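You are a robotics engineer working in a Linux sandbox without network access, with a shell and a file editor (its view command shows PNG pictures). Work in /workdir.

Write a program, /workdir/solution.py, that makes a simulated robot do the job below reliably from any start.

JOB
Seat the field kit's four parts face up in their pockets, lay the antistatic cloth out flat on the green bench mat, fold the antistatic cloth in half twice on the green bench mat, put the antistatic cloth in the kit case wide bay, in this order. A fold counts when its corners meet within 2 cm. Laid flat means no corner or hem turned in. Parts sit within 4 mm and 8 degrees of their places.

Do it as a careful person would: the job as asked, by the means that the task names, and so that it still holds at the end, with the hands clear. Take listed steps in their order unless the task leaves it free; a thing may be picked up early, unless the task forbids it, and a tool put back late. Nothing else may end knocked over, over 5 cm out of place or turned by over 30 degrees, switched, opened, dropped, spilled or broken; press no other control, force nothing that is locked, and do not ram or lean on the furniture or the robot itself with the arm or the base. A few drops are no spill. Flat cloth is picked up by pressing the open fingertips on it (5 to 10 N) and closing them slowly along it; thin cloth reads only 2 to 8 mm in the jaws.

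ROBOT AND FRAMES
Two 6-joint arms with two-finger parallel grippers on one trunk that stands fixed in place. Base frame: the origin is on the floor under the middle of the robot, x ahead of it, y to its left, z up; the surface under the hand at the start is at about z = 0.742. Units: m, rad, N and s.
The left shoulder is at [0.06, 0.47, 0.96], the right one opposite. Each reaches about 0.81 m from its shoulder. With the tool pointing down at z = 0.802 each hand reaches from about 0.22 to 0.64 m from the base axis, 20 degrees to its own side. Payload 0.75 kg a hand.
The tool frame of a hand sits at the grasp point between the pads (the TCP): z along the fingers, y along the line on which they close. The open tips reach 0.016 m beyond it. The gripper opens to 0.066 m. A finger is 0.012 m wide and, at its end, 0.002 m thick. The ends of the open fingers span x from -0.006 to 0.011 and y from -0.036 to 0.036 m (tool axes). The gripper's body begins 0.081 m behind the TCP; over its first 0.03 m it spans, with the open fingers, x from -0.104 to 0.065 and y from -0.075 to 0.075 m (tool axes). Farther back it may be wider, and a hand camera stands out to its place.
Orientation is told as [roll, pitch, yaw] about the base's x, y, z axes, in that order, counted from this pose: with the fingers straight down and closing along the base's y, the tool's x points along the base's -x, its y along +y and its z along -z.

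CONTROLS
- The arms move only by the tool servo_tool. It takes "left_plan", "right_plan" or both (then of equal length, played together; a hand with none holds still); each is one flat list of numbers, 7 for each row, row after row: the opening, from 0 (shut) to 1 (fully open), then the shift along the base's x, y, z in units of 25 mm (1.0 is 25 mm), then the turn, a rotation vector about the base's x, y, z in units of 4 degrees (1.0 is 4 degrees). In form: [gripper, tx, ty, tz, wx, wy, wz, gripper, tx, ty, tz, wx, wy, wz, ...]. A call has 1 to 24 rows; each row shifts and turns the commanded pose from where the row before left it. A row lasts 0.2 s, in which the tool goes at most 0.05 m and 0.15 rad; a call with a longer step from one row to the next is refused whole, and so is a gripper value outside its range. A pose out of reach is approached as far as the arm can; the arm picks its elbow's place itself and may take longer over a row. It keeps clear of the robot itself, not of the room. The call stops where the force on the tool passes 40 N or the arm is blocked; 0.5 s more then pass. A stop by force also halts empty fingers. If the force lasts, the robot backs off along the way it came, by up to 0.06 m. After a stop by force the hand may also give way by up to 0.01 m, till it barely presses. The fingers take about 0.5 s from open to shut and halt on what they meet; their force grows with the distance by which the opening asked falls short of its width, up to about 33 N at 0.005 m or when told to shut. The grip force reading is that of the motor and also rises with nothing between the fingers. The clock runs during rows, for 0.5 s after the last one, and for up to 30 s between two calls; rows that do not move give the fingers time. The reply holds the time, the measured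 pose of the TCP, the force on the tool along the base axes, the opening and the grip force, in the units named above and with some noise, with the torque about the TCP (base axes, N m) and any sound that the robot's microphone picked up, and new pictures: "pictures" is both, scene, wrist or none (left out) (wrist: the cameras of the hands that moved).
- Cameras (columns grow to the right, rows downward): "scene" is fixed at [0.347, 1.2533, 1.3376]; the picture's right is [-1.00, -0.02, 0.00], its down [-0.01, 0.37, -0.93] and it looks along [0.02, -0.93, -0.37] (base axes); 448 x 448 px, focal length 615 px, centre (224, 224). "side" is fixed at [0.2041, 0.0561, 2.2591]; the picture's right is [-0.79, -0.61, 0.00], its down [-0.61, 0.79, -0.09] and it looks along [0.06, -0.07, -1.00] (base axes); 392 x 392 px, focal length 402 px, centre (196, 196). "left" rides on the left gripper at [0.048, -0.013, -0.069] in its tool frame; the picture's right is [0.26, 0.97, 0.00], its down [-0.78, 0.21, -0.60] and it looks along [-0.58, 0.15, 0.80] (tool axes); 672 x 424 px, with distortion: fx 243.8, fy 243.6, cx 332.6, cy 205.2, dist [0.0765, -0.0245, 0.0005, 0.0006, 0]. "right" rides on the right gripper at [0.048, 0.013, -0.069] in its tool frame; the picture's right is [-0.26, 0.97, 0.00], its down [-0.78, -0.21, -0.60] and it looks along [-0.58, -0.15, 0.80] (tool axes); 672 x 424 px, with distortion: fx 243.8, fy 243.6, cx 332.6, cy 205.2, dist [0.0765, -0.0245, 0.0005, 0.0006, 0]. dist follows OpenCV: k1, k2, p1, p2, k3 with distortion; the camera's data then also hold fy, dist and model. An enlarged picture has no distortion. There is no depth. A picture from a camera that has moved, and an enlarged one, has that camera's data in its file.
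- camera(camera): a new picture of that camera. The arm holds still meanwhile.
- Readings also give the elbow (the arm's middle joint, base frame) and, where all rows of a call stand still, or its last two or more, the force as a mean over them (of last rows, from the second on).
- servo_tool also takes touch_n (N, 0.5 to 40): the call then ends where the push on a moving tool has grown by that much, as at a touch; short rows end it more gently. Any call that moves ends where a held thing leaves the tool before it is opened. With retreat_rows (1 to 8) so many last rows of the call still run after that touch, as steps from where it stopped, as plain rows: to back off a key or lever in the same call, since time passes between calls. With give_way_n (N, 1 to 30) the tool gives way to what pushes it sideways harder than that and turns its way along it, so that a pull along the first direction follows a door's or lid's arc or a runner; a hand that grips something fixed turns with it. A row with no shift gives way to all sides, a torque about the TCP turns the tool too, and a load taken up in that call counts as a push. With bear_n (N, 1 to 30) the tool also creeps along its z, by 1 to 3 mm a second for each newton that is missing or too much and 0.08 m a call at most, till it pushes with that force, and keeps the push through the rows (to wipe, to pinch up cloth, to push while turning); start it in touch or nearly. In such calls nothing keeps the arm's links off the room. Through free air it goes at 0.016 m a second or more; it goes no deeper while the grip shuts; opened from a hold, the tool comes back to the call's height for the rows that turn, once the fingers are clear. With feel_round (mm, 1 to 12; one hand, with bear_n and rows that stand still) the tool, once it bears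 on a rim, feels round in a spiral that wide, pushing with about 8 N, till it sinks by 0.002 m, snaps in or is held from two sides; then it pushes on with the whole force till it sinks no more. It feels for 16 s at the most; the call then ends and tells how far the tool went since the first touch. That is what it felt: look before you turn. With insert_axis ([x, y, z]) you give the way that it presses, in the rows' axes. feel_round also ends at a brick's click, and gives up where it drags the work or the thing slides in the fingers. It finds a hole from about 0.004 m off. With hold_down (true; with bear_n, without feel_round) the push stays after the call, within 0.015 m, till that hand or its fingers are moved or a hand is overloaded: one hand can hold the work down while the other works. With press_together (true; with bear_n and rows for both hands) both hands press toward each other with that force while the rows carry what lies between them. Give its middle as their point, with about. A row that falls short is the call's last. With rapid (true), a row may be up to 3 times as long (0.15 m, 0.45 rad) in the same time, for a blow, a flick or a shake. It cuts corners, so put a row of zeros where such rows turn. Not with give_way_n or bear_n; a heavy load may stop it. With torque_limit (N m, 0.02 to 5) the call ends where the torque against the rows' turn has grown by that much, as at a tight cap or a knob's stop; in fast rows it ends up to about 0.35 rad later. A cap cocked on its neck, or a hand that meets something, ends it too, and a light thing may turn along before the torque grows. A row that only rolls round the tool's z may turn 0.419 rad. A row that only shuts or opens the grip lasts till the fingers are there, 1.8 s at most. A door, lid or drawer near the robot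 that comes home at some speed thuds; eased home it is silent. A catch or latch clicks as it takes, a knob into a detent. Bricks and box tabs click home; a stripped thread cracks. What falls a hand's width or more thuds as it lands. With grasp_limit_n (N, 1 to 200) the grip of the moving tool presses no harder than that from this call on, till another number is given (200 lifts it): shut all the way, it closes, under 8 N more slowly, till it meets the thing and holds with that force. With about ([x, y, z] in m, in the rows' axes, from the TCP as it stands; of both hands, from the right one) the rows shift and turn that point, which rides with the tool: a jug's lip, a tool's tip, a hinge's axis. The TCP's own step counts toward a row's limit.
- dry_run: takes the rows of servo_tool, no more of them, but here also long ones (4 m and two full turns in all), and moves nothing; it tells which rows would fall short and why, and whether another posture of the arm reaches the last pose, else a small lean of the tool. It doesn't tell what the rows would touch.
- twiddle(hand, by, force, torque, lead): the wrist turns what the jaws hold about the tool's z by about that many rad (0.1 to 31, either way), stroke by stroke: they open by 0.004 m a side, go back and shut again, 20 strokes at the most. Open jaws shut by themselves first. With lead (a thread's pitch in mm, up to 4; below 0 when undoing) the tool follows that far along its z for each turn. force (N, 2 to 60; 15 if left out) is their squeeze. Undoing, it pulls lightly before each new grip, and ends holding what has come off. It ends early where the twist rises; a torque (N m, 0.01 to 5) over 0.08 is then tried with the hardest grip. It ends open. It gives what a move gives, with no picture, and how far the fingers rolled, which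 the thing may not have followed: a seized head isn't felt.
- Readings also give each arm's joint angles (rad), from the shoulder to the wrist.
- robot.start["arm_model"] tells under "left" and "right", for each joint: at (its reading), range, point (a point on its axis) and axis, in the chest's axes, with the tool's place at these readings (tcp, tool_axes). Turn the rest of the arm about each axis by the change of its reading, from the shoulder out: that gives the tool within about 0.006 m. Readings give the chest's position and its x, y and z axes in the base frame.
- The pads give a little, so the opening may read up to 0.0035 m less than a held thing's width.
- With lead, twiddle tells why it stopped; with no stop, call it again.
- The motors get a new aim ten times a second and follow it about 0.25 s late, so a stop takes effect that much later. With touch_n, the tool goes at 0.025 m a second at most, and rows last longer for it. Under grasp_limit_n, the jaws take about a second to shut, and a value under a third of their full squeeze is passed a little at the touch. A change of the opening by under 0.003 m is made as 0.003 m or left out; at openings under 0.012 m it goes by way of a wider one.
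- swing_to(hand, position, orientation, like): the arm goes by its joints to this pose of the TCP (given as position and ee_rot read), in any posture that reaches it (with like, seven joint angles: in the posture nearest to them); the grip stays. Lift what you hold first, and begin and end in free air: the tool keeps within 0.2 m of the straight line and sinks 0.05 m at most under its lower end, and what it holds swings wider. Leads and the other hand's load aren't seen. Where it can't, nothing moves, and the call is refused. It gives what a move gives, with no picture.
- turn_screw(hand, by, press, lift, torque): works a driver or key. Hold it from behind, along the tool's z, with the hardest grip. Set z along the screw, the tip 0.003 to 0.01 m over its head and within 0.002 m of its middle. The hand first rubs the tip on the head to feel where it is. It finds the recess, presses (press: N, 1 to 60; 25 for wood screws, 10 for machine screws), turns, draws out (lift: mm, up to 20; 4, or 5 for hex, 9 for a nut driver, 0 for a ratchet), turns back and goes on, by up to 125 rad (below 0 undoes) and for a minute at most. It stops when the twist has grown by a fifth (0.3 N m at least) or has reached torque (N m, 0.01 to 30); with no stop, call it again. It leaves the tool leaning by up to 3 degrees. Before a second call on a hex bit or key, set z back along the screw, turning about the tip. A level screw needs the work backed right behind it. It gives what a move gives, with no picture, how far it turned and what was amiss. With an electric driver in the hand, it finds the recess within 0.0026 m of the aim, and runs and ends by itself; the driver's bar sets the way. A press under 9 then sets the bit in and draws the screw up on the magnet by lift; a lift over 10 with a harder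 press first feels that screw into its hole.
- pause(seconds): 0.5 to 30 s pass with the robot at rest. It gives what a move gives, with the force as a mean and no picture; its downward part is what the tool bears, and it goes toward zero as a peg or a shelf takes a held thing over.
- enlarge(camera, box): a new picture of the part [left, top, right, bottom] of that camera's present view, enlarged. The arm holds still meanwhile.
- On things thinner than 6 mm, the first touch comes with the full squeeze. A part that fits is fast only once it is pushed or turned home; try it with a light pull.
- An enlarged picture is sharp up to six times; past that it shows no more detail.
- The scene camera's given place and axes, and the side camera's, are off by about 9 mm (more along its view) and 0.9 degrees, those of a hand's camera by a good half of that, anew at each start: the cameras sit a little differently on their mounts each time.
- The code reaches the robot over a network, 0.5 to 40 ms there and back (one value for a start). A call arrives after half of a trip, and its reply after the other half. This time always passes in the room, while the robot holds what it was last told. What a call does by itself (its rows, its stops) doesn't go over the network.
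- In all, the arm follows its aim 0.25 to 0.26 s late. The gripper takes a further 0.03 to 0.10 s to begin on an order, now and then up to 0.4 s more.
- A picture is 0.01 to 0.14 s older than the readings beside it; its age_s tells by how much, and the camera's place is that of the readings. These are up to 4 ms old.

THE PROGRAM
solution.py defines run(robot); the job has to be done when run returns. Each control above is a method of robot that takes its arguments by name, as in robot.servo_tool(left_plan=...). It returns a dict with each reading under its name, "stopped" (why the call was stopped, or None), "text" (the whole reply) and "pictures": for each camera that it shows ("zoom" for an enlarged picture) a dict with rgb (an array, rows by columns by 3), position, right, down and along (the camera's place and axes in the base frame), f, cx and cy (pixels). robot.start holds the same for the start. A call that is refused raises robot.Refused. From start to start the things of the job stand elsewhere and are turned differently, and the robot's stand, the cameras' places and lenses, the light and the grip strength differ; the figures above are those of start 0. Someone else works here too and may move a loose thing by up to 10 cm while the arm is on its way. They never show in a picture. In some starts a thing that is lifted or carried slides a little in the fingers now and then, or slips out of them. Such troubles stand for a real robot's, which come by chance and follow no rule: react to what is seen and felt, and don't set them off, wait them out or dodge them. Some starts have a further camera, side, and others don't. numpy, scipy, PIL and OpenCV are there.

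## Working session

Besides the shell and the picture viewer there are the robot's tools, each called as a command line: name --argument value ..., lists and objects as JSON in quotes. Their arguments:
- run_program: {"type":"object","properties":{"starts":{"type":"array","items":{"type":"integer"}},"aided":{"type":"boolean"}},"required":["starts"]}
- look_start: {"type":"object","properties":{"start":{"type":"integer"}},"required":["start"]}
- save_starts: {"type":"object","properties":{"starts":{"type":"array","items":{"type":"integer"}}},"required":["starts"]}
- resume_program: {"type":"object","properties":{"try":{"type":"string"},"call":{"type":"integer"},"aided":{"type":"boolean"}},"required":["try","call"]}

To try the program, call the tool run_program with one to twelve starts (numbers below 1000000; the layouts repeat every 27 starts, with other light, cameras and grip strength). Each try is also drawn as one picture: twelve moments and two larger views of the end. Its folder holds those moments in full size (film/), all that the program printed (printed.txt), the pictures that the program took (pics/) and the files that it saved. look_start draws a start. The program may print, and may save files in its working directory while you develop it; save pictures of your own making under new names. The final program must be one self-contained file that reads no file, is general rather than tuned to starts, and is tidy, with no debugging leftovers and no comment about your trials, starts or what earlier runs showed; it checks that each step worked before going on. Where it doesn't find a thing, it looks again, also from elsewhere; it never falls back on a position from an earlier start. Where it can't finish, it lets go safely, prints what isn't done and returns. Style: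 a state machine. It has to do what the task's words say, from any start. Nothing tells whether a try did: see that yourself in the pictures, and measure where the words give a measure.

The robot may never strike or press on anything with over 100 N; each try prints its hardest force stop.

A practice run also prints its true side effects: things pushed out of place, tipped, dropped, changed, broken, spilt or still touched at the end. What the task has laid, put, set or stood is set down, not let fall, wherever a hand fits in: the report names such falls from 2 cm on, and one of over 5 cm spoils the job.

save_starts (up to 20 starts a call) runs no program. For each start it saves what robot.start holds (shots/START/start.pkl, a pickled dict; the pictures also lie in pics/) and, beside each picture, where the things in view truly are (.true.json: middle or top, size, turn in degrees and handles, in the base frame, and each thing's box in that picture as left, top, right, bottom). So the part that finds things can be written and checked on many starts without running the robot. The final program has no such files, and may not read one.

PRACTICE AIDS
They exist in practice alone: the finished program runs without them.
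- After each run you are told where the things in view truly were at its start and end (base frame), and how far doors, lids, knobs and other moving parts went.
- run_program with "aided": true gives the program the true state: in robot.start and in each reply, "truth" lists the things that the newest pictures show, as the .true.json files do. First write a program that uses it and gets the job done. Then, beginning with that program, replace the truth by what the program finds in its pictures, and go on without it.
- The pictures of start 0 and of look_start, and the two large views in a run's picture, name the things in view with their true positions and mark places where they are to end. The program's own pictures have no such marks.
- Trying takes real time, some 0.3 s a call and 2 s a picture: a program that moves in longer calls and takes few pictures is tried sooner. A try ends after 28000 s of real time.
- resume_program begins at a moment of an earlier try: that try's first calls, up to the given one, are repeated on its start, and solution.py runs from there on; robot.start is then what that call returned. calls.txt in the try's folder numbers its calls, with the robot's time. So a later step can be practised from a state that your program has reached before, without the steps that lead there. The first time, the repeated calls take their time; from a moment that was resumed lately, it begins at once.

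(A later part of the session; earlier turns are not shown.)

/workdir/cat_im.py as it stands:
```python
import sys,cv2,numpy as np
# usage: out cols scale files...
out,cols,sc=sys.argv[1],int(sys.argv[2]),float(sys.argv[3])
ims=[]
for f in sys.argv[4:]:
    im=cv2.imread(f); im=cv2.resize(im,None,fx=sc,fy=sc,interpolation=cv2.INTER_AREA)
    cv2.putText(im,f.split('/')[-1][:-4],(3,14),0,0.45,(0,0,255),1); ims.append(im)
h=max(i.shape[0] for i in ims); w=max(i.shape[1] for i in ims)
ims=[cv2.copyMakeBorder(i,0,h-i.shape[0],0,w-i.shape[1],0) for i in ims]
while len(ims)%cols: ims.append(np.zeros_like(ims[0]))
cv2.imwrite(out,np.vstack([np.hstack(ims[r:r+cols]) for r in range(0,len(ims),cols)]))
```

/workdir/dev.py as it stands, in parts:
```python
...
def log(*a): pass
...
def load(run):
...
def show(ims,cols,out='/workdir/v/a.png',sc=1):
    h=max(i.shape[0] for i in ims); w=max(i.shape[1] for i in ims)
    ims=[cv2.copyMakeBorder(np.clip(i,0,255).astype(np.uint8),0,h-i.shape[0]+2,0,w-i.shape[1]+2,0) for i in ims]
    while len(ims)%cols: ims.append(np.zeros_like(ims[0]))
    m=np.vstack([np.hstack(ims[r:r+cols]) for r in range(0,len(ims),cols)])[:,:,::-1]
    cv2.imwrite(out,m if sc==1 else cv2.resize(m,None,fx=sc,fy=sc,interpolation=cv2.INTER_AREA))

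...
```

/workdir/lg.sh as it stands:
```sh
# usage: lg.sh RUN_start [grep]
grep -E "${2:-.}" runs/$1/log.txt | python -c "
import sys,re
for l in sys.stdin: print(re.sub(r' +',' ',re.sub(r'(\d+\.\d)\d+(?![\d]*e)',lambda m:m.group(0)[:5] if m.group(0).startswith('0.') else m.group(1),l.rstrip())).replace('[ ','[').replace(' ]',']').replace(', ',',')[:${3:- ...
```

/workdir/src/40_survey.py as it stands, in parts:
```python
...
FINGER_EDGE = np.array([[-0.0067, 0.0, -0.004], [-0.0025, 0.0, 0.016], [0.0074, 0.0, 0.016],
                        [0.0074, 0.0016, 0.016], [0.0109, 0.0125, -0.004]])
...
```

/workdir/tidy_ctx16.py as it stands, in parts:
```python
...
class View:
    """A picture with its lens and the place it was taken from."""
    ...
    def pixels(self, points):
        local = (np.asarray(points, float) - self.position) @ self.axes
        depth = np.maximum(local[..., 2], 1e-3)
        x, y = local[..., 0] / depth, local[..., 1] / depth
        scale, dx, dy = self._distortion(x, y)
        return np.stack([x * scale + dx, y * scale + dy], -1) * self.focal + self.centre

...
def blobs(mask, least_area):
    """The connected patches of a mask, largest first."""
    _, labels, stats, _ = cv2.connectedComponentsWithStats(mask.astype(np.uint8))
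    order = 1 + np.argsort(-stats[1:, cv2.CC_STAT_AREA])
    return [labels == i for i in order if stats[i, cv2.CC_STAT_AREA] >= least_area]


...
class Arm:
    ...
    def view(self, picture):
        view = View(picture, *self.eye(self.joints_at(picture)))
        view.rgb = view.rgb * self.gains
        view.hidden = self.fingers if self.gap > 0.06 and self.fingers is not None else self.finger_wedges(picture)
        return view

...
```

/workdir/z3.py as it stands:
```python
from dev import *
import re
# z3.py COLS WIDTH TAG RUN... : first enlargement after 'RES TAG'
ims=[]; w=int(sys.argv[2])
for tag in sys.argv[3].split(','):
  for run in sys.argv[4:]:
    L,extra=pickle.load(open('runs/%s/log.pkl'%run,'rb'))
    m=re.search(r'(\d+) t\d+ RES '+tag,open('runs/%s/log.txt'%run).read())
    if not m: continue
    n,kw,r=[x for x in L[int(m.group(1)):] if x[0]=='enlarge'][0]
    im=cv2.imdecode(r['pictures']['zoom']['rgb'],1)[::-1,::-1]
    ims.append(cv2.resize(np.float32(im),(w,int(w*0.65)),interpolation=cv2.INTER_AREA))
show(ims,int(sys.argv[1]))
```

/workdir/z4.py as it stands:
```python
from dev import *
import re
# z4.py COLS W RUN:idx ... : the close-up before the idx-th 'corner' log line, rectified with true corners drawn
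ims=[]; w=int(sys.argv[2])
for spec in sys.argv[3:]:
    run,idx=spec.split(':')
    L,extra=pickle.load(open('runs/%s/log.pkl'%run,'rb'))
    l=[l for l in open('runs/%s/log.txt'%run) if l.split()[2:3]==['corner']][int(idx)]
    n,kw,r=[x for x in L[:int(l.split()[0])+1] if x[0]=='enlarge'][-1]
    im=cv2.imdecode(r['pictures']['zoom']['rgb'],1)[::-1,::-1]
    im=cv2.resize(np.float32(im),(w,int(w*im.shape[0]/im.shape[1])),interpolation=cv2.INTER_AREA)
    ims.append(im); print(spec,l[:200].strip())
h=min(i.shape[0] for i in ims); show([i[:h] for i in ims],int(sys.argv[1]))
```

```bash
cd /workdir; python z4.py 4 380 092_start65:0 092_start65:2 092_start65:3 092_start72:0 092_start69:0 092_start71:0 092_start74:2 092_start68:2 > /dev/null; cp v/a.png v/b.png; python z3.py 4 380 BR 092_start65 092_start68 092_start69 092_start71; python cat_im.py 2>/dev/null; python - <<'E'
import cv2,numpy as np
a,b=cv2.imread('/workdir/v/b.png'),cv2.imread('/workdir/v/a.png'); cv2.imwrite('/workdir/v/a.png',np.vstack([a,b]))
E
sh lg.sh 092_start74 'STATE (stow|check_bay|spread|square)|RES ST|bay\?|corner|TROUBLE' 130 | sed -n 5,30p
```

```text
317 t322 STATE spread
364 t388 TROUBLE the cloth slipped out of a hand
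380 t406 STATE spread
415 t456 STATE spread
590 t664 bay? 0.381 0.0
633 t717 bay? 0.230 0.0
633 t717 STATE square_up
637 t721 corner [6.5 4.5] [0.563 -0.121] [0.285 0.958] [0.390 -0.104 1.0] [[552,-121,5],[562,-122,6],[565,-120,1],[553,-115,11]]
637 t721 STATE stow
673 t760 corner [14. -1.5] [0.561 -0.104] [0.285 0.958] [0.397 -0.085 0.993] [[546,-98,6],[556,-103,6],[561,-106,1],[547,-89,12]]
693 t782 RES ST [[602,117,21],[610,114,26],[618,113,25],[605,122,19]] [[513,315],[430,179],[612,87],[672,252]] 0.276
696 t783 bay? 0.048 0.746
696 t783 STATE stow
726 t826 corner [18.5 11.5] [0.624 0.121] [0.338 0.940] [0.372 0.016 0.973] [[611,133,8],[619,127,9],[627,125,3],[612,142,12]]
742 t840 RES ST [[612,137,8],[620,131,9],[628,129,3],[613,146,13]] [[519,336],[437,198],[642,105],[668,315]] 0.293
745 t842 STATE spread
781 t896 RES ST [[452,-82,1],[447,-54,6],[440,-31,1],[443,-131,2]] [[295,-77],[413,-176],[520,-138],[417,-27]] 0.144
784 t898 STATE spread
824 t944 STATE spread
864 t1000 STATE spread
901 t1052 STATE spread
979 t1151 STATE spread
1017 t1202 STATE spread
1054 t1253 STATE spread
1239 t1476 bay? 0.382 0.0
1282 t1529 bay? 0.230 0.0
```

View /workdir/v/a.png

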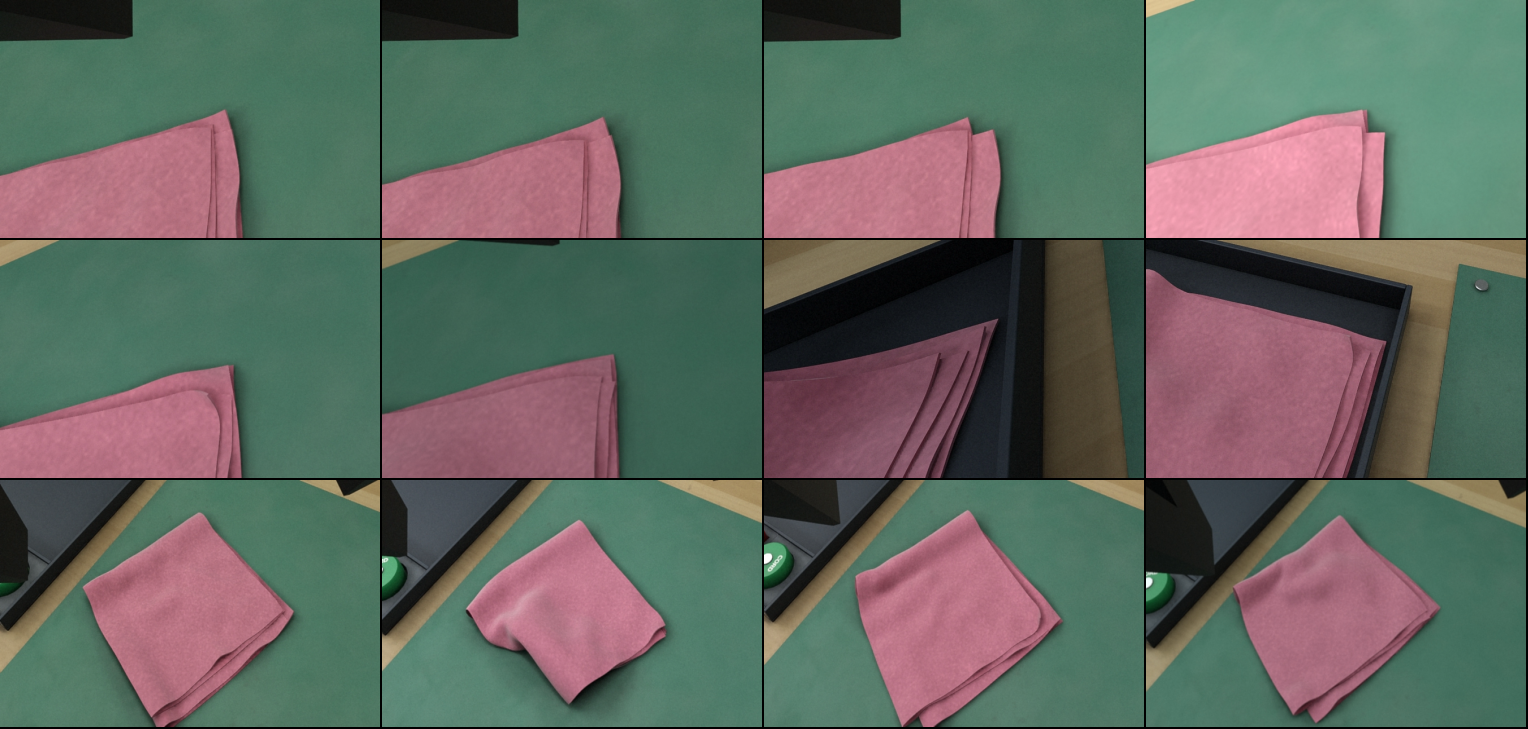

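```bash
cd /workdir; sh lg.sh 092_start74 'stow|slid left| P left' 110 | sed -n '/STATE stow/,$p' | head -10; sh lg.sh 092_start67 'taken|layers|rub |TROUBLE|overhang| P right' 150 | grep -B8 -m1 TROUBLE; cat > t2.py <<'E'
from dev import *
L,rig,V,extra=load('088_start53'); arm=rig.left; arm.gap=0.066; arm.mount=arm.told_mount
pictures=[r['pictures']['left'] for n,kw,r in L[:40] if n=='camera' and kw['camera']=='left'][1:7]
bright=np.median([p["rgb"].max(-1) for p in pictures],0).astype(np.float32)
dark=blobs(bright < (np.percentile(bright, 10) + np.median(bright[:120])) / 2, 3000)[:2]
im=np.dstack([np.any(dark,0)*120+bright/2]*3).astype(np.uint8).copy(); view=View(pictures[0],*arm.told_mount)
for s in(-1,1):
    m=(FINGER_EDGE+[0,0.033,0])*[1,s,1]; cv2.circle(im,tuple(view.pixels(m[2]).astype(int).tolist()),70,(255,0,0),1)
    cv2.line(im,*[tuple(view.pixels(p).astype(int).tolist()) for p in(m[2]-[0,0,0.03],np.array([0,0,0.06]))],(0,255,0),1)
L2,rig2,V2,e2=load('092_start67'); t=int([l for l in open('runs/092_start67/log.txt') if 'TROUBLE' in l][0].split()[0]); i=max(j for j in V2 if j<=t)
show([im,V2[i].rgb],2,sc=0.8)
E
python t2.py
```

```text
637 t721 STATE stow
666 t754 slid left 0.003 0.036 0.02 across -0.002 0.034 [3,6,10,19,27,37]
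668 t756 P left scoop 0.032 tilt 0.30 0.003 OK
668 t756 stow [[553,-119,6],[562,-121,5],[566,-120,1],[554,-111,11]]
669 t757 stow [[547,-99,6],[556,-103,7],[562,-107,1],[548,-90,13]]
675 t765 stow [[572,-16,6],[580,-22,7],[584,-26,1],[574,-7,12]]
676 t767 stow [[596,57,5],[603,49,4],[609,46,1],[596,63,13]]
677 t768 stow [[602,116,26],[610,114,30],[618,111,29],[604,121,23]]
678 t769 stow [[603,117,22],[610,114,26],[618,113,25],[605,123,21]]
696 t783 STATE stow
505 t580 rub right [-13.4 9.8] [-12.7 9.7 -0.] [-24.0 15.5 0.]
509 t583 layers left [0.5 -8.5 3. -8.5] [0.347 0.032] [0.998 -0.057] [[351,42,2],[351,36,1],[327,-311,1],[330,-302,3]]
511 t584 layers right [1. 5.5 4.5 11.] [0.327 -0.310] [0.998 -0.057] [[351,42,2],[351,36,1],[327,-311,1],[330,-302,3]]
511 t584 overhang -0.000 [0.329 -0.305] [0.348 0.041] [[351,42,2],[351,36,1],[327,-311,1],[330,-302,3]]
528 t604 P right scoop 0.021 tilt 0.10 0.002 OK
528 t604 taken 0.002 [[351,42,2],[351,36,1],[335,-282,25],[345,-283,36]]
532 t610 layers left [1.5 -12.5 1.5 -12.] [0.294 -0.097] [0.998 -0.056] [[294,-86,1],[298,-85,1],[279,-418,34],[289,-421,45]]
550 t628 rub left [9.9 -0.560] [15.4 0.141 -0.] [47.1 36.8 0.]
554 t631 TROUBLE the cloth's edge isn't in view
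```

View /workdir/v/a.png

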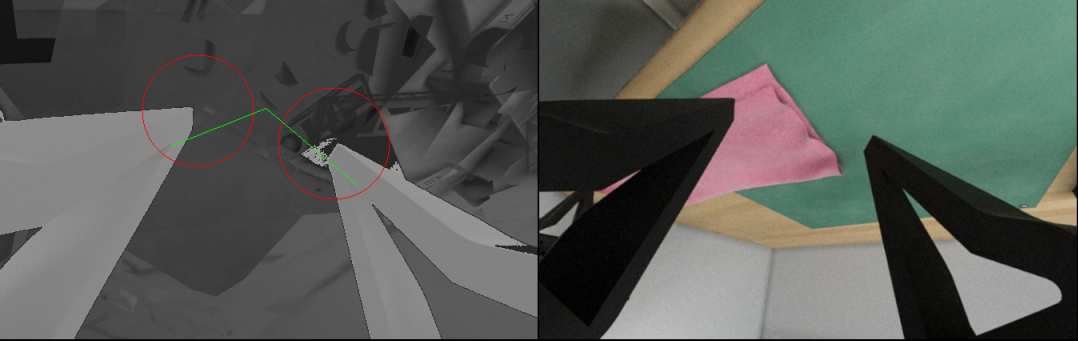

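```bash
cd /workdir; ls; wc -l src/*; cat src/70_fold*
```

```text
__pycache__
af.py
b.sh
bz.py
cal.pkl
cal1.py
cal2.py
cat_im.py
chk.py
cl.py
col.py
dev.py
e1.py
e10m.py
e11m.py
e2.py
e3.py
e4.py
e4m.py
e5.py
e5m.py
e6.py
e6m.py
e7m.py
e8.py
e8m.py
e9.py
e9m.py
ed.py
f0.py
f1m.py
f2.py
f2m.py
f3.py
f3m.py
fing.py
fl.py
flats.pkl
fo.py
fold_H.txt
ft.py
g1m.py
g2m.py
g3m.py
g4m.py
g5m.py
geo.py
h1m.py
h2m.py
hys.py
j1m.py
j2m.py
k1m.py
k9m.py
kq.py
ks.py
l1m.py
le.py
lg.sh
lib0.py
m1m.py
mkres.py
mm.py
mont.py
n1m.py
nq.py
o1m.py
o2m.py
o3m.py
oor.py
p1m.py
p2m.py
p3m.py
pc.py
pics
pk.py
pm.py
q1m.py
r1m.py
r2m.py
r3m.py
r4m.py
r5m.py
r6m.py
res.py
res_084.py
rs.sh
runs
seq.py
shots
solution.py
src
src_ctx10
src_ctx11
src_ctx12
src_ctx13
src_ctx14
src_ctx15
src_ctx16
src_ctx7
src_ctx8
src_ctx9
start0
sw.py
sx.py
sy.py
sy2.py
sz.py
t.py
t1.py
t2.py
t_.py
tab.py
tidy.py
tidy_ctx16.py
tr.py
v
var.py
z2.py
z3.py
z4.py
zz.py
   125 src/10_geometry.py
   170 src/20_camera.py
   214 src/30_rig.py
   132 src/40_survey.py
   206 src/42_kit.py
   295 src/43_seat.py
   134 src/45_cloth.py
   268 src/50_pinch.py
   186 src/60_flatten.py
   353 src/70_fold.py
   176 src/80_job.py
    57 src/dev_draw.py
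    23 src/dev_log.py
  2339 total


# ---------------------------------------------------------------- folding

# Where the first fold is pinched, in the order tried: how far in from the hem, and how wide.
RIDGES = (0.016, 0.054), (0.018, 0.06), (0.028, 0.06)
# Laying the first fold: how far the hands still have to go, and the share of the cloth that still hangs.
LAYING = (0.225, 1.0), (0.15, 0.8), (0.1, 0.56), (0.05, 0.3), (0.015, 0.12), (0, 0)
# The second fold: share of the way, offset towards the first crease, height, swing and lean of the hand.
SWING = ((0.1, 0.023, 0.045, -0.35, 0.1), (0.27, 0.073, 0.06, -0.95, 0.3), (0.45, 0.113, 0.055, -1.3, 0.5),
         (0.72, 0.103, 0.045, -0.87, 0.7), (0.92, 0.058, 0.04, -0.43, 0.8), (0.99, 0.013, 0.03, -0.09, 0.8),
         (1, 0, 0.013, 0, 0.8))
CORNERS_MEET = 0.02
OVERHANG = 0.01
FOLDING_Y = -0.1
TOWING_SLANT = 0.33
RUBBING_FORCE = 4


def ridge(centre, across, opening):
    return Pinch(centre - across * opening / 2, across, opening, 0.0)


def fold_once(rig, mat, shape):
    """Pinches up the cloth's middle line at both sides, lets the halves hang together and lays them down."""
    near_left, near_right, far_right, far_left = shape.corners()
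    middles = {rig.left: (near_left + far_left) / 2, rig.right: (near_right + far_right) / 2}
    along = unit(middles[rig.left] - middles[rig.right])
    held = take_up(rig, mat, {
        arm: [ridge(middles[arm] - arm.side * inset * along + 0.004 * left_of(along), -left_of(along), opening)
              for inset, opening in RIDGES]
        for arm in rig.arms})
    if not held:
        raise Trouble("the cloth's middle can't be pinched up")
    pair = Pair(rig, mat, held)
    pair.span += 0.002
    depth = CLOTH_SIDE / 2 - np.mean([pinch.opening for pinch in held.values()]) / 2
    tow = max(mat.right + CLOTH_SIDE - OVERHANG - FOLDING_Y, 0)
    last = np.array([mat.near + 0.178 + TOWING_SLANT * tow, mat.right + CLOTH_SIDE / 2 - OVERHANG])
    log('held', [held[arm].held - middles[arm] for arm in rig.arms], [arm.gap for arm in rig.arms])
    stations = [(last - [ahead, 0], depth * height + 0.012, np.pi / 2) for ahead, height in LAYING]
    pair.carry([(pair.centre, 0.1, pair.angle), (pair.centre, depth + 0.04, pair.angle), (stations[0][0], depth + 0.04, np.pi / 2)], 0.1)
    rig.grip({arm: 0 for arm in rig.arms}, 4)
    log('hang', K())  # dev
    pair.carry(stations, 0.08)
    log('laid', K())  # dev
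    let_go(rig, rig.arms, (0.5, 0))
    return last - [depth / 2, 0]


def best_path(scores, toll):
    """The column in each row along the connected path with the highest sum; each step aside costs the toll."""
    totals, steps = scores[0], []
    for row in scores[1:]:
        choices = np.stack([np.r_[-np.inf, totals[:-1]] - toll, totals, np.r_[totals[1:], -np.inf] - toll])
        steps.append(choices.argmax(0) - 1)
        totals = choices.max(0) + row
    path = [totals.argmax()]
    for step in steps[::-1]:
        path.append(path[-1] + step[path[-1]])
    return np.array(path[::-1])


def layer_edges(view, height, start, along, inward, length=0.07, layers=2):
    """How far inward of a line the cloth's outline and its top layer's edge run.

    Seen from outside, each layer begins with a sharp rise in brightness. Where an edge arches
    up it seems farther in, so its outermost stretches count.
    """
    depths = np.arange(-0.03, 0.075, 0.0005)
    places = start + np.arange(0, length, 0.001)[:, None, None] * along + depths[:, None] * inward
    rgb, shown = view.colours(np.dstack([places, np.full(places.shape[:2], height)]))
    cloth = shrink(cloth_mask(rgb) & shown, 1)
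    rims, rows = cloth.argmax(1), np.arange(len(cloth))
    usable = cloth.any(1) & shown[rows, np.maximum(rims - 6, 0)] & shown[rows, np.minimum(rims + 40, len(depths) - 1)]
    if usable.mean() < 0.28:
        raise Trouble("the cloth's edge isn't in view")
    bright = np.log(smooth(rgb[..., 0], 1.0) + 5)
    rise = np.roll(bright, -2, 1) - np.roll(bright, 2, 1)
    rise -= np.maximum(np.minimum(np.roll(rise, 6, 1), np.roll(rise, -6, 1)), 0)
    rise = np.clip(rise, -0.05, 0.15) * (np.cumsum(cloth, 1) > 6) * shrink(shown & cloth, 4)
    rise[:, -8:] = 0
    edges = rims
    for _ in range(layers - 1):
        path = best_path(rise, 0.03)
        log('line', np.median(depths[path]) * 1e3, rise[rows, path].mean(), np.median(depths[rims]) * 1e3)
        edges = np.where(gaussian_filter1d(rise[rows, path], 6) > 0.045, path, edges)
        rise *= np.arange(len(depths)) > path[:, None] + 4
    return [np.percentile(depths[found[usable]], 30) for found in (rims, edges)]


def corner_pose(arm, mat, corner, ways):
    """A pose from which the hand's camera sees a corner aslant from outside."""
    axes = tool_axes(heading(ways.sum(0)), 0.4)
    eye = at(corner + 0.01 * ways.sum(0), mat.level) - 0.2 * axes @ unit([-0.18, 0, 1])
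    return eye + axes @ (arm.TIP - arm.mount[0]), axes


def corner_layers(rig, mat, corners, ways):
    """How far inside each hand's corner the outline and the top layer lie, along both ways in."""
    for arm in corners:
        arm.opening = FULL_OPENING
    rig.travel({arm: corner_pose(arm, mat, corners[arm], ways[arm]) for arm in corners})
    found = {}
    for arm, corner in corners.items():
        view, (up, across) = rig.look(arm), ways[arm]
        first = layer_edges(view, mat.level + 0.003, corner + 0.025 * across, across, up)
        second = layer_edges(view, mat.level + 0.003, corner + (max(first[1], 0) + 0.012) * up, up, across)
        found[arm] = np.array([first, second]).T
        log('layers', arm.name, found[arm].ravel() * 1e3, corner, up, K())
    return found


def rub(rig, mat, strokes, raised=0.0):
    """Presses each hand's fingertips lightly on a spot of the top layer and slides it by a shift."""
    poses = {arm: within_reach(arm, at(spot, mat.level + raised + 0.014), arm.yaw, mat) for arm, (spot, _) in strokes.items()}
    for arm in strokes:
        arm.opening = 0.014
    rig.move({arm: [(tip + 0.03 * UP, axes), (tip, axes)] for arm, (tip, axes) in poses.items()}, 0.12)
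    rig.settle(poses, 0.003, 2)
    rig.move({arm: [(tip - 0.014 * UP, axes)] for arm, (tip, axes) in poses.items()}, 0.03)
    rig.grip({arm: arm.opening for arm in strokes}, 6, bear_n=RUBBING_FORCE)
    start, led = {arm: arm.pose()[0] for arm in strokes}, {arm: np.zeros(3) for arm in strokes}

    def slid(arm):
        return (arm.pose()[0] - start[arm]) * [1, 1, 0]
    for _ in range(14):
        behind = {arm: at(shift, 0) - slid(arm) for arm, (_, shift) in strokes.items()}
        leads = {arm: rest * min(0.8, 0.006 / np.linalg.norm(rest)) for arm, rest in behind.items()
                 if rest[:2] @ unit(strokes[arm][1]) > 0.0015}
        if not leads or rig.shift({arm: [(arm.opening, lead / 2)] * 2 for arm, lead in leads.items()}, bear_n=RUBBING_FORCE):
            break
        for arm, lead in leads.items():
            led[arm] += lead
    for arm in strokes: log('rub', arm.name, strokes[arm][1] * 1e3, slid(arm) * 1e3, led[arm] * 1e3)  # dev
    rig.shift({arm: [(arm.opening, 0.7 * (slid(arm) - led[arm]) + 0.004 * UP)] + [(arm.opening, 0.012 * UP)] * 3 for arm in strokes})


def even_out(rig, mat, corners, along):
    """Draws the strip's top layer out till it lies on the lower one at the given hands' corners.

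    A top layer that hides the lower one is first drawn back. Returns the outline's and the top layer's
    corner at each hand, or None if they don't come to meet.
    """
    up, both = -left_of(along), len(corners) == 2
    ways = {arm: np.array([up, -arm.side * along]) for arm in corners}
    uncoverings = {arm: 2 for arm in corners}
    for _ in range(9):
        found = corner_layers(rig, mat, corners, ways)
        short, inset = ({arm: np.diff(found[arm][:, way])[0] for arm in corners} for way in (0, 1))
        slant = both * sum(arm.side * short[arm] for arm in corners)
        aside = both * (-1.15 * sum(arm.side * inset[arm] for arm in corners) - 0.006)
        for arm in corners:
            arm.yaw = heading(ways[arm].sum(0))
        hidden = [arm for arm in corners if short[arm] < 0.0035 and uncoverings[arm] > 0]
        if hidden:
            rub(rig, mat, {arm: (corners[arm] + [0.115, 0.035] @ ways[arm], 0.01 * up) for arm in hidden})
            uncoverings = {arm: uncoverings[arm] - (arm in hidden) for arm in corners}
        elif max(short.values()) < (0.0085 if both else 0.011) and abs(aside) < 0.006:
            return {arm: corners[arm] + found[arm] @ ways[arm] for arm in corners}
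        else:
            pulls = {arm: 0.85 * max(short[arm] - 0.003, 0) + 0.15 * arm.side * slant for arm in corners}
            rub(rig, mat, {arm: (corners[arm] + (found[arm][1] + 0.03) @ ways[arm], (arm.side * 0.001 - aside) * along - pulls[arm] * up)
                           for arm in corners})
            uncoverings = {arm: int(np.hypot(pulls[arm], aside) > 0.011) for arm in corners}
    return None


def fold_again(rig, mat, corners):
    """Takes both layers at the strip's open right corner and swings that half over onto the left one.

    The end juts over the mat's edge, so the outer finger gets below the lower layer. The swing runs low and
    wide, which keeps the far corner from rolling under, and the hand leans into it so as not to kink the cloth.
    Returns where the packet then lies.
    """
    left, arm = rig.arms
    near_left, near_right = corners[left][0], corners[arm][0]
    inward = unit(near_left - near_right)
    along = -left_of(inward)
    bite = max(0.021, 0.006 - MAT_HALF[1] - mat.to_local(near_right)[1])
    pinches = [OverhangPinch(near_right + (0.024 + more) * along, inward, bite + more / 2, 0.008) for more in (0, 0.008, 0.016)]
    log('overhang', -MAT_HALF[1] - mat.to_local(near_right)[1], near_right, near_left, K())
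    held = take_up(rig, mat, {arm: pinches}, 0.015)
    log('taken', arm.gap, K())
    if not held:
        raise Trouble("the strip's end can't be taken up")
    grasp = held[arm]
    inset = (grasp.spot - near_right) @ along
    tow = -max(near_left[1] - FOLDING_Y, 0.01) * (inward + TOWING_SLANT * along)
    start = grasp.held + tow
    rig.move({arm: [(at(start, mat.level + 0.025), grasp.pose[1])]}, 0.06)
    evened = even_out(rig, mat, {left: near_left + tow}, inward)
    if not evened:
        raise Trouble("the strip's layers have shifted")
    near_left = evened[left].mean(0)
    rig.travel({left: parked(left)})
    inward = unit(near_left + inset * along - start)
    along = -left_of(inward)
    goal = near_left + inset * along - (grasp.bite - 0.007) * inward

    def station(share, aside, height, swing, lean):
        return within_reach(arm, at(start + share * (goal - start) + aside * along, mat.level + height),
                            heading(along) + swing, mat, [(direction(heading(inward) + swing), lean)])
    for step in SWING:
        if rig.move({arm: [station(*step)]}, 0.08) or arm.gap < EMPTY_JAWS:
            raise Trouble("the strip's end didn't come along")
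        log('arc', step[0], arm.gap, 'lean %.2f' % (-arm.pose()[1][:2, 2] @ direction(heading(inward) + step[3])), K())
    rig.settle({arm: station(*SWING[-1])}, 0.0015, 4)
    log('placed', arm.pose()[0], goal, K())
    withdraw(rig, arm)
    log('open', K())
    uncurl(rig, mat, arm, near_left, inward)
    rig.travel({arm: parked(arm)})
    return near_left + (along - inward) * CLOTH_SIDE / 4


def uncurl(rig, mat, arm, corner, outward):
    """One finger skids away from the packet's open corner, holding the other just high enough to brush it flat."""
    arm.opening = FULL_OPENING
    tip = at(corner + (0.014 - FULL_OPENING / 2) * outward - 0.01 * left_of(outward), mat.level + 0.008)
    pose = within_reach(arm, tip, heading(outward) - np.pi / 2, mat, [(outward, 0.0075 / FULL_OPENING)])
    rig.move({arm: [(tip + lift * UP, pose[1]) for lift in (0.06, 0.015)]}, 0.15)
    rig.settle({arm: (tip + 0.012 * UP, pose[1])}, 0.002, 3)
    rig.move({arm: [(tip - 0.004 * UP, pose[1])]}, 0.03)
    rig.grip({arm: FULL_OPENING}, 6, bear_n=RUBBING_FORCE)
    for _ in range(3):
        log('uncurl', (arm.pose()[0] - tip) * 1e3, 'rise %.4f' % (-FULL_OPENING * arm.pose()[1][:2, 2] @ outward), K())
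        astray = cross(outward, arm.pose()[0] - tip) * left_of(outward)
        rig.shift({arm: [(FULL_OPENING, at(0.02 * outward - astray, 0) / 4)] * 4}, bear_n=RUBBING_FORCE)
    log('uncurl', (arm.pose()[0] - tip) * 1e3, 'rise %.4f' % (-FULL_OPENING * arm.pose()[1][:2, 2] @ outward), K())
    rig.shift({arm: [(FULL_OPENING, 0.012 * UP)] * 4})


# ---------------------------------------------------------------- stowing

CARRYING_HEIGHT = 0.075
LAST_HEADING = 1.35


class Packet:
    """The twice folded cloth, whose second crease faces about the way given as pointing."""

    def __init__(self, shape, pointing):
        corners = shape.corners()
        facing = [cross(direction(pointing), unit(side)) for side in np.roll(corners, -1, 0) - corners]
        self.open_corner, one, closed_corner, _ = np.roll(corners, 1 - np.argmax(facing), 0)
        self.ways = np.array([unit(one - self.open_corner), left_of(unit(one - self.open_corner))])
        self.centre, crease = corners.mean(0), closed_corner - one
        self.middle_pinches, self.corner_pinches = (
            [CreasePinch(shape.edge_near(one + share * crease)[0], left_of(crease), bite, 0.008) for bite in (0.032, 0.04)]
            for share in (0.5, 0.76))

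    def top_layer_offset(self, rig, mat, arm):
        """Sees anew where the open corner is. Returns how far inside it the top layer's corner lies, along both ways."""
        corner, (up, across), height = self.open_corner, self.ways, mat.level + 0.006
        eye_over(rig, mat, arm, corner - 0.03 * up + 0.17 * across, heading(-across), 0.4, 0.26)
        view = rig.look_closely(arm, at(corner + 0.025 * (up + across), height), 0.16)
        for start, length in ((0.04, 0.035), (0.004, 0.025)):
            rim, top = layer_edges(view, height, corner + start * across, across, up, length, 4)
            far_rim, far_top = layer_edges(view, height, corner + (top + 0.008) * up, up, across, 0.035, 4)
            if top - rim > 0.009:
                far_rim, _ = layer_edges(view, height, corner + (rim + 0.003) * up, up, across, top - rim - 0.006, 1)
            corner = corner + [rim, far_rim] @ self.ways
        self.open_corner = corner
        log('corner', np.array([top - rim, far_top - far_rim]) * 1e3, corner, up, view.position, K())
        W.hist.append('q%d,%d:%d' % ((top - rim) * 1e3, (far_top - far_rim) * 1e3, xy()[-1]))  # dev
        return np.array([top - rim, far_top - far_rim])

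    def rub_forward(self, rig, mat, offset):
        """The wrist gives during the stroke and carries the layer farther as it lifts, so the stroke stops short."""
        arm, spot = rig.right, self.open_corner + (offset + [0.03, 0.035]) @ self.ways
        arm.yaw = arm.bearing(spot)
        rub(rig, mat, {arm: (spot, -(offset - 0.009 * unit(offset)) @ self.ways)}, 0.004)
        log('rubbed', K())

    def bring_round(self, rig, mat):
        """Swings the closed corner round towards the left hand. Returns where the packet then lies.

        The packet turns about the far end of its first crease, so that all of it is drawn and none is pushed.
        """
        arm = rig.right
        held = take_up(rig, mat, {arm: self.corner_pinches}, 0.025)
        if not held:
            raise Trouble("the packet can't be taken up")
        inward = held[arm].inward
        pivot = held[arm].held + 0.147 * inward - 0.01 * left_of(inward)
        pivot[1] = min(pivot[1], mat.left - 0.18)
        ways = np.linspace(heading(-inward), LAST_HEADING, 25)
        stations = [(way, 0.14, 0.04) for way in ways] + [(LAST_HEADING, 0.15, 0.025), (LAST_HEADING, 0.154, 0.012)]
        poses = [within_reach(arm, at(pivot + ahead * direction(way) - 0.01 * left_of(direction(way)), mat.level + height),
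                              arm.yaw + way - ways[0], mat, [(-left_of(direction(way)), 0.1 * (height > 0.02))], direction(way))
                 for way, ahead, height in stations]
        for part in (poses[:8], poses[8:16], poses[16:25], poses[25:]):
            draw_packet(rig, arm, part, 0.07)
        let_go(rig, [arm], 0.3 * direction(LAST_HEADING), 0.03)
        return poses[-1][0][:2] - 0.07 * direction(LAST_HEADING + 0.6)

    def has_shifted(self, rig, mat):
        """Whether the top layer is seen to have been drawn back as the left hand raised the crease."""
        self.open_corner = self.open_corner + 0.02 * self.ways[0]
        try:
            return np.linalg.norm(self.top_layer_offset(rig, mat, rig.right)) > 0.016
        except Trouble:
            return False

    def stow(self, rig, mat, fussy):
        """Takes the packet by its second crease and draws it low over the case's rim into the bay.

        If fussy, it puts the packet down again where the grasp has shifted the top layer. Returns where it then lies.
        """
        arm = rig.left
        held = take_up(rig, mat, {arm: self.middle_pinches})
        if not held:
            raise Trouble("the packet can't be taken up")
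        log('stow', K())
        start, bay, way = held[arm].held, mat.case.to_base(BAY_CENTRE), mat.case.axes[:, 1]
        goal = bay + direction(heading(way) - 0.05) * (distance(start, self.centre) + 0.008)
        twist, length = wrap(heading(way) - heading(self.ways[0])), (goal - start) @ way

        def pose(point, height, share):
            yaw = arm.yaw + share * twist
            return within_reach(arm, at(point, mat.level + height), yaw, mat, [(-direction(yaw), held[arm].tilt)])
        draw_packet(rig, arm, [pose(start + 0.04 * (goal - start), CARRYING_HEIGHT, 0)], 0.08)
        if fussy and self.has_shifted(rig, mat):
            draw_packet(rig, arm, [pose(start + 0.025 * self.ways[0], 0.035, 0), pose(start + 0.03 * self.ways[0], 0.012, 0)], 0.07)
            let_go(rig, [arm], 0.3 * self.ways[0], 0.03)
            return self.centre
        rig.travel({rig.right: parked(rig.right)})
        for station in ((goal - 0.6 * length * way, CARRYING_HEIGHT, 0.6), (goal - 0.3 * length * way, CARRYING_HEIGHT, 0.9),
                        (goal - 0.02 * way, 0.05, 1), (goal, 0.02, 1)):
            draw_packet(rig, arm, [pose(*station)], 0.08)
        let_go(rig, [arm], 0.3 * way, 0.02)
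        return bay


def draw_packet(rig, arm, poses, speed):
    if rig.move({arm: poses}, speed) or arm.gap < EMPTY_JAWS:
        raise Trouble("the packet didn't come along")
    log('stow' if arm.side > 0 else 'round', K())


def is_strip(shape):
    return 0.42 < shape.cover < 0.56


def is_packet(shape):
    return 0.22 < shape.cover < 0.31 and shape.length < 0.28


def lies_in_bay(shape, mat):
    beyond = outside(mat.case, shape.points, BAY_HALF, BAY_CENTRE)
    log('bay?', beyond.max(), np.mean(beyond < 0.002))
    return np.mean(beyond < 0.002) > 0.85 or distance(shape.centre, mat.case.to_base(BAY_CENTRE)) < 0.02
```

```bash
cd /workdir; cat src/80_job*; grep -n "def find_camera_mount" -B5 -A70 src/40_survey*; cat t2.py
```

```text
# ---------------------------------------------------------------- the state machine

class Job:
    """Each state does or checks one step and returns the next state. After trouble the hands let go and look anew."""

    MOST_VISITS = {"calibrate": 4, "seat_part": 28, "check_kit": 6, "turn_part_over": 10, "spread": 70,
                   "fold_once": 10, "fold_again": 9, "stow": 14}
    STEPS = ("seating the parts", "laying the cloth flat", "folding it once", "folding it again", "stowing it")

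    def __init__(self, robot):
        self.robot, self.rig = robot, Rig(robot)
        self.mat = self.kit = self.spreader = self.shape = self.packet = self.guess = None
        self.loose, self.steps_done, self.visits = list(PARTS), 0, {}
        self.near_misses, self.stowings, self.squarings, self.pointing = 0, 0, 0, 0.0

    def run(self):
        state = self.calibrate
        while state:
            name = state.__name__
            self.visits[name] = self.visits.get(name, 0) + 1
            if self.visits[name] > self.MOST_VISITS.get(name, 80):
                break
            log('STATE', name)
            try:
                state = state()
            except (Trouble, self.robot.Refused) as trouble:
                print("%s: %s" % (name, str(trouble)[:70]))
                log('TROUBLE', trouble)
                state = self.recover(state)
        self.clear_hands()
        print("not done: " + ", ".join(self.STEPS[self.steps_done:]) if self.steps_done < len(self.STEPS) else "done")

    def recover(self, state):
        """Sets down what the hands hold. Returns the state that takes a fresh look."""
        at_kit = state in (self.seat_part, self.turn_part_over, self.check_kit)
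        try:
            if at_kit:
                self.kit.put_back()
            elif self.mat:
                put_cloth_down(self.rig, self.mat)
        except (Trouble, self.robot.Refused) as trouble:
            print("letting go: %s" % trouble)
        if state == self.turn_part_over:
            return self.seat_part
        return state if at_kit or not self.mat else self.check_cloth

    def clear_hands(self):
        for arm in self.rig.arms:
            arm.opening = FULL_OPENING
            if arm.pose()[0][2] < BENCH_HEIGHT + 0.12:
                self.rig.move({arm: [shifted(arm, 0.1 * UP)]})
            self.rig.move({arm: [parked(arm)]})

    def calibrate(self):
        self.mat = survey(self.rig, 0.15 * np.sin(2 * (self.visits["calibrate"] - 1)))
        self.kit, self.spreader = Kit(self.rig, self.mat), Spreader(self.rig, self.mat)
        self.guess = self.mat.centre + [-0.03, -0.35]
        W.mat = self.mat; log('mat', self.mat.numbers(), self.mat.level)  # dev
        return self.seat_part

    def seat_part(self):
        kit = self.kit
        kit.locate(self.loose)
        self.loose.sort(key=lambda part: (part in kit.places or part.name not in kit.taken_from, part not in kit.places))
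        if self.loose[0] in kit.places:
            if kit.seat(self.loose[0]):
                self.loose.pop(0)
            return self.seat_part if self.loose else self.check_kit
        if self.loose[0].name in kit.taken_from:
            return self.turn_part_over
        raise Trouble("the %s isn't to be seen" % self.loose[0].name)

    def turn_part_over(self):
        self.kit.turn_over(self.loose[0])
        W.hist.append('T'); log('TURNED', rel(self.loose[0]))  # dev
        return self.seat_part

    def check_kit(self):
        self.loose = self.kit.unseated()
        W.hist.append('P%d' % self.visits.get('seat_part', 0)); log('KIT', [rel(p) for p in PARTS])  # dev
        if self.loose:
            return self.seat_part
        self.steps_done = max(self.steps_done, 1)
        return self.check_cloth

    def check_cloth(self):
        """Goes on from the furthest step that the cloth's shape bears out."""
        shape = self.shape = see_cloth(self.rig, self.mat, self.guess)
        self.guess = shape.centre
        report(self)  # dev
        if self.steps_done >= 4 and is_packet(shape) and self.stowings < 7:
            self.packet = Packet(shape, self.pointing)
            if lies_in_bay(shape, self.mat):
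                return self.check_bay
            if shape.centre[1] < self.mat.left and (self.pointing < 0 or not self.packet.middle_pinches[0].plan(self.rig.left, self.mat)):
                return self.turn_packet
            return self.square_up if shape.centre[1] < self.mat.left else self.stow
        if self.steps_done == 3 and is_strip(shape):
            return self.fold_again
        folded, self.steps_done = self.steps_done >= 3 and shape.cover < 0.6, 1
        if shape.cover > 0.8 and lies_flat(shape, self.mat, min(self.near_misses / 6, 1)):
            self.steps_done = 2
            return self.fold_once
        self.near_misses += shape.cover > 0.9
        return self.unfold if folded and shape.centre[1] < self.mat.left - 0.05 else self.spread

    def spread(self):
        self.guess = self.spreader.step(self.shape)
        return self.check_cloth

    def unfold(self):
        self.steps_done = 1
        self.guess = self.spreader.unfold(self.shape)
        return self.check_cloth

    def fold_once(self):
        tag('fold1')  # dev
        self.guess, self.steps_done = fold_once(self.rig, self.mat, self.shape), 3
        tag('F1')  # dev
        return self.check_cloth

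    def fold_again(self):
        tag('fold2')  # dev
        rig, mat = self.rig, self.mat
        left, right = self.shape.corners()[:2]
        corners = even_out(rig, mat, {rig.left: left, rig.right: right}, unit(left - right))
        W.hist.append('E:%s' % (xy()[:2] if corners else 'no')); log('EVEN', K())  # dev
        if not corners:
            return self.unfold
        self.guess, self.pointing = fold_again(rig, mat, corners), -np.pi / 2
        self.steps_done, self.stowings, self.squarings = 4, 0, 0
        tag('F2')  # dev
        return self.check_cloth

    def turn_packet(self):
        self.stowings += 1
        self.guess, self.pointing = self.packet.bring_round(self.rig, self.mat), LAST_HEADING
        tag('BR')  # dev
        return self.check_cloth

    def square_up(self):
        """Drawing the packet about sets its top layer back. On the mat, which grips the lowest layer, that can be undone."""
        self.squarings += 1
        if self.squarings > 4:
            return self.stow
        offset = self.packet.top_layer_offset(self.rig, self.mat, self.rig.right)
        if np.linalg.norm(offset) < 0.0125:
            return self.stow
        if self.squarings > 2:
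            return self.unfold if np.linalg.norm(offset) > CORNERS_MEET and self.visits["fold_again"] < 4 else self.stow
        self.packet.rub_forward(self.rig, self.mat, offset)
        tag('SQ')  # dev
        return self.check_cloth

    def stow(self):
        self.stowings, self.squarings = self.stowings + 1, 0
        self.kit.locate([])
        self.guess = self.packet.stow(self.rig, self.mat, self.stowings < 4)
        tag('ST')  # dev
        return self.check_cloth

    def check_bay(self):
        """A packet whose corners have come apart is fetched back and folded anew."""
        if self.visits["check_bay"] < 4:
            offset = self.packet.top_layer_offset(self.rig, self.mat, self.rig.left)
            if np.linalg.norm(offset) > CORNERS_MEET:
                self.steps_done = 1
                return self.spread
        self.steps_done = 5
        return None


def run(robot):
    Job(robot).run()
19-        super().__init__(x, y, yaw)
20-        self.level, self.case = level, None
21-        (self.near, self.right), (self.far, self.left) = self.centre - MAT_HALF, self.centre + MAT_HALF
22-
23-
24:def find_camera_mount(arm, pictures):
25-    """Where the hand's camera sits, from the open fingers, which stay dark in all its pictures."""
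26-    bright = np.median([picture["rgb"].max(-1) for picture in pictures], 0).astype(np.float32)
27-    view = View(pictures[0], *arm.told_mount)
28-    dark = blobs(bright < (np.percentile(bright, 10) + np.median(bright[:120])) / 2, 3000)[:2]
29-    models = [(FINGER_EDGE + [0, arm.gap / 2, 0]) * [1, side, 1] for side in (-1, 1)]
30-    border = np.vstack([np.zeros((0, 2))] + [outline(mask) for mask in dark])
31-    fingers, tips, edges = np.any(dark, 0), [], []
32-    for model in models:
33-        near = border[np.linalg.norm(border - view.pixels(model[2]), axis=1) < 70]
34-        if len(near) < 30:
35-            raise Trouble("the fingers don't show in the %s camera" % arm.name)
36-        tips.append(near[np.argmax(near @ (view.pixels([0, 0, 0.06]) - view.pixels(model[2] - [0, 0, 0.03])))])
37-        edge = border[np.linalg.norm(border - tips[-1], axis=1) < 50]
38-        edges.append(sharpen(bright, edge, outward(fingers, edge), 3.0))
39-    arm.fingers = grow(fingers, 4)
40-
41-    def tip_errors(shift):
42-        return (view.pixels(np.array([model[2] for model in models]) - shift) - tips).ravel()
43-
44-    def edge_errors(shift):
45-        return np.concatenate([distance_to_path(edge, view.pixels(model - shift)) for edge, model in zip(edges, models)])
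46-
47-    rough = least_squares(tip_errors, np.zeros(3), x_scale=0.001)
48-    fine = least_squares(edge_errors, rough.x, x_scale=0.001, loss="soft_l1")
49-    if np.median(fine.fun) > 1.5:
50-        raise Trouble("the fingers' outline in the %s camera isn't clear" % arm.name)
51-    return arm.told_mount[0] + fine.x
52-
53-
54-def calibrate(pictures, height):
55-    """Fits both arms' joint offsets and the mat's place to the mat's border in all pictures."""
56-    arms = list(pictures)
57-    seats, sightings = {}, []
58-    for arm in arms:
59-        arm.gains = white_balance([picture["rgb"].astype(np.float32) for picture in pictures[arm]])
60-        seats[arm] = find_camera_mount(arm, pictures[arm])
61-        for picture in pictures[arm]:
62-            view = arm.view(picture)
63-            points, along = mat_border(view)
64-            ground = view.on_level(points, height)
65-            tangent = (view.on_level(points + along, height) - ground)[:, :2]
66-            sightings.append((arm, arm.joints_at(picture), view.rays(points), ground[:, :2],
67-                              np.arctan2(tangent[:, 1], tangent[:, 0])))
68-    ground, angles = np.vstack([s[3] for s in sightings]), np.concatenate([s[4] for s in sightings])
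69-    if len(ground) < 200:
70-        raise Trouble("too little of the mat's border is seen")
71-    yaw = np.angle(np.exp(4j * angles).sum()) / 4
72-    centre = np.percentile(ground, [5, 95], axis=0).mean(0)
73-    sides = [np.round((s[4] - yaw) / (np.pi / 2) + 1).astype(int) % 4 for s in sightings]
74-    first = np.r_[centre, yaw, height, MAT_HALF, np.zeros(18)]
75-    spread = np.r_[1.0, 1.0, 1.0, 0.004, 0.001, 0.001, np.tile([0.02, 0.015, 0.02, 0.05, 0.04, 0.06] + [0.008] * 3, 2)]
76-
77-    def apply(numbers):
78-        for arm, own in zip(arms, numbers[6:].reshape(2, 9)):
79-            arm.offsets, twist = own[:6].copy(), turn(own[6:])
80-            arm.mount = arm.TIP + twist @ (seats[arm] - arm.TIP), twist @ arm.told_mount[1]
81-
82-    def errors(numbers):
83-        apply(numbers)
84-        mat, found = Frame(*numbers[:3]), []
85-        for (arm, joints, rays, _, _), side in zip(sightings, sides):
86-            eye, axes = arm.eye(joints)
87-            points = meet_level(eye, rays @ axes.T, numbers[3])
88-            beyond = (mat.to_local(points)[:, :2] * SIDES[side]).sum(1) - numbers[4:6][side % 2]
89-            found.append(beyond * 240 / np.linalg.norm(points - eye, axis=1))
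90-        return np.concatenate(found)
91-
92-    numbers = first
93-    for scale in (20.0, 4.0, 1.0):
94-        def weighed(x):
from dev import *
L,rig,V,extra=load('088_start53'); arm=rig.left; arm.gap=0.066; arm.mount=arm.told_mount
pictures=[r['pictures']['left'] for n,kw,r in L[:40] if n=='camera' and kw['camera']=='left'][1:7]
bright=np.median([p["rgb"].max(-1) for p in pictures],0).astype(np.float32)
dark=blobs(bright < (np.percentile(bright, 10) + np.median(bright[:120])) / 2, 3000)[:2]
im=np.dstack([np.any(dark,0)*120+bright/2]*3).astype(np.uint8).copy(); view=View(pictures[0],*arm.told_mount)
for s in(-1,1):
    m=(FINGER_EDGE+[0,0.033,0])*[1,s,1]; cv2.circle(im,tuple(view.pixels(m[2]).astype(int).tolist()),70,(255,0,0),1)
    cv2.line(im,*[tuple(view.pixels(p).astype(int).tolist()) for p in(m[2]-[0,0,0.03],np.array([0,0,0.06]))],(0,255,0),1)
L2,rig2,V2,e2=load('092_start67'); t=int([l for l in open('runs/092_start67/log.txt') if 'TROUBLE' in l][0].split()[0]); i=max(j for j in V2 if j<=t)
show([im,V2[i].rgb],2,sc=0.8)
```

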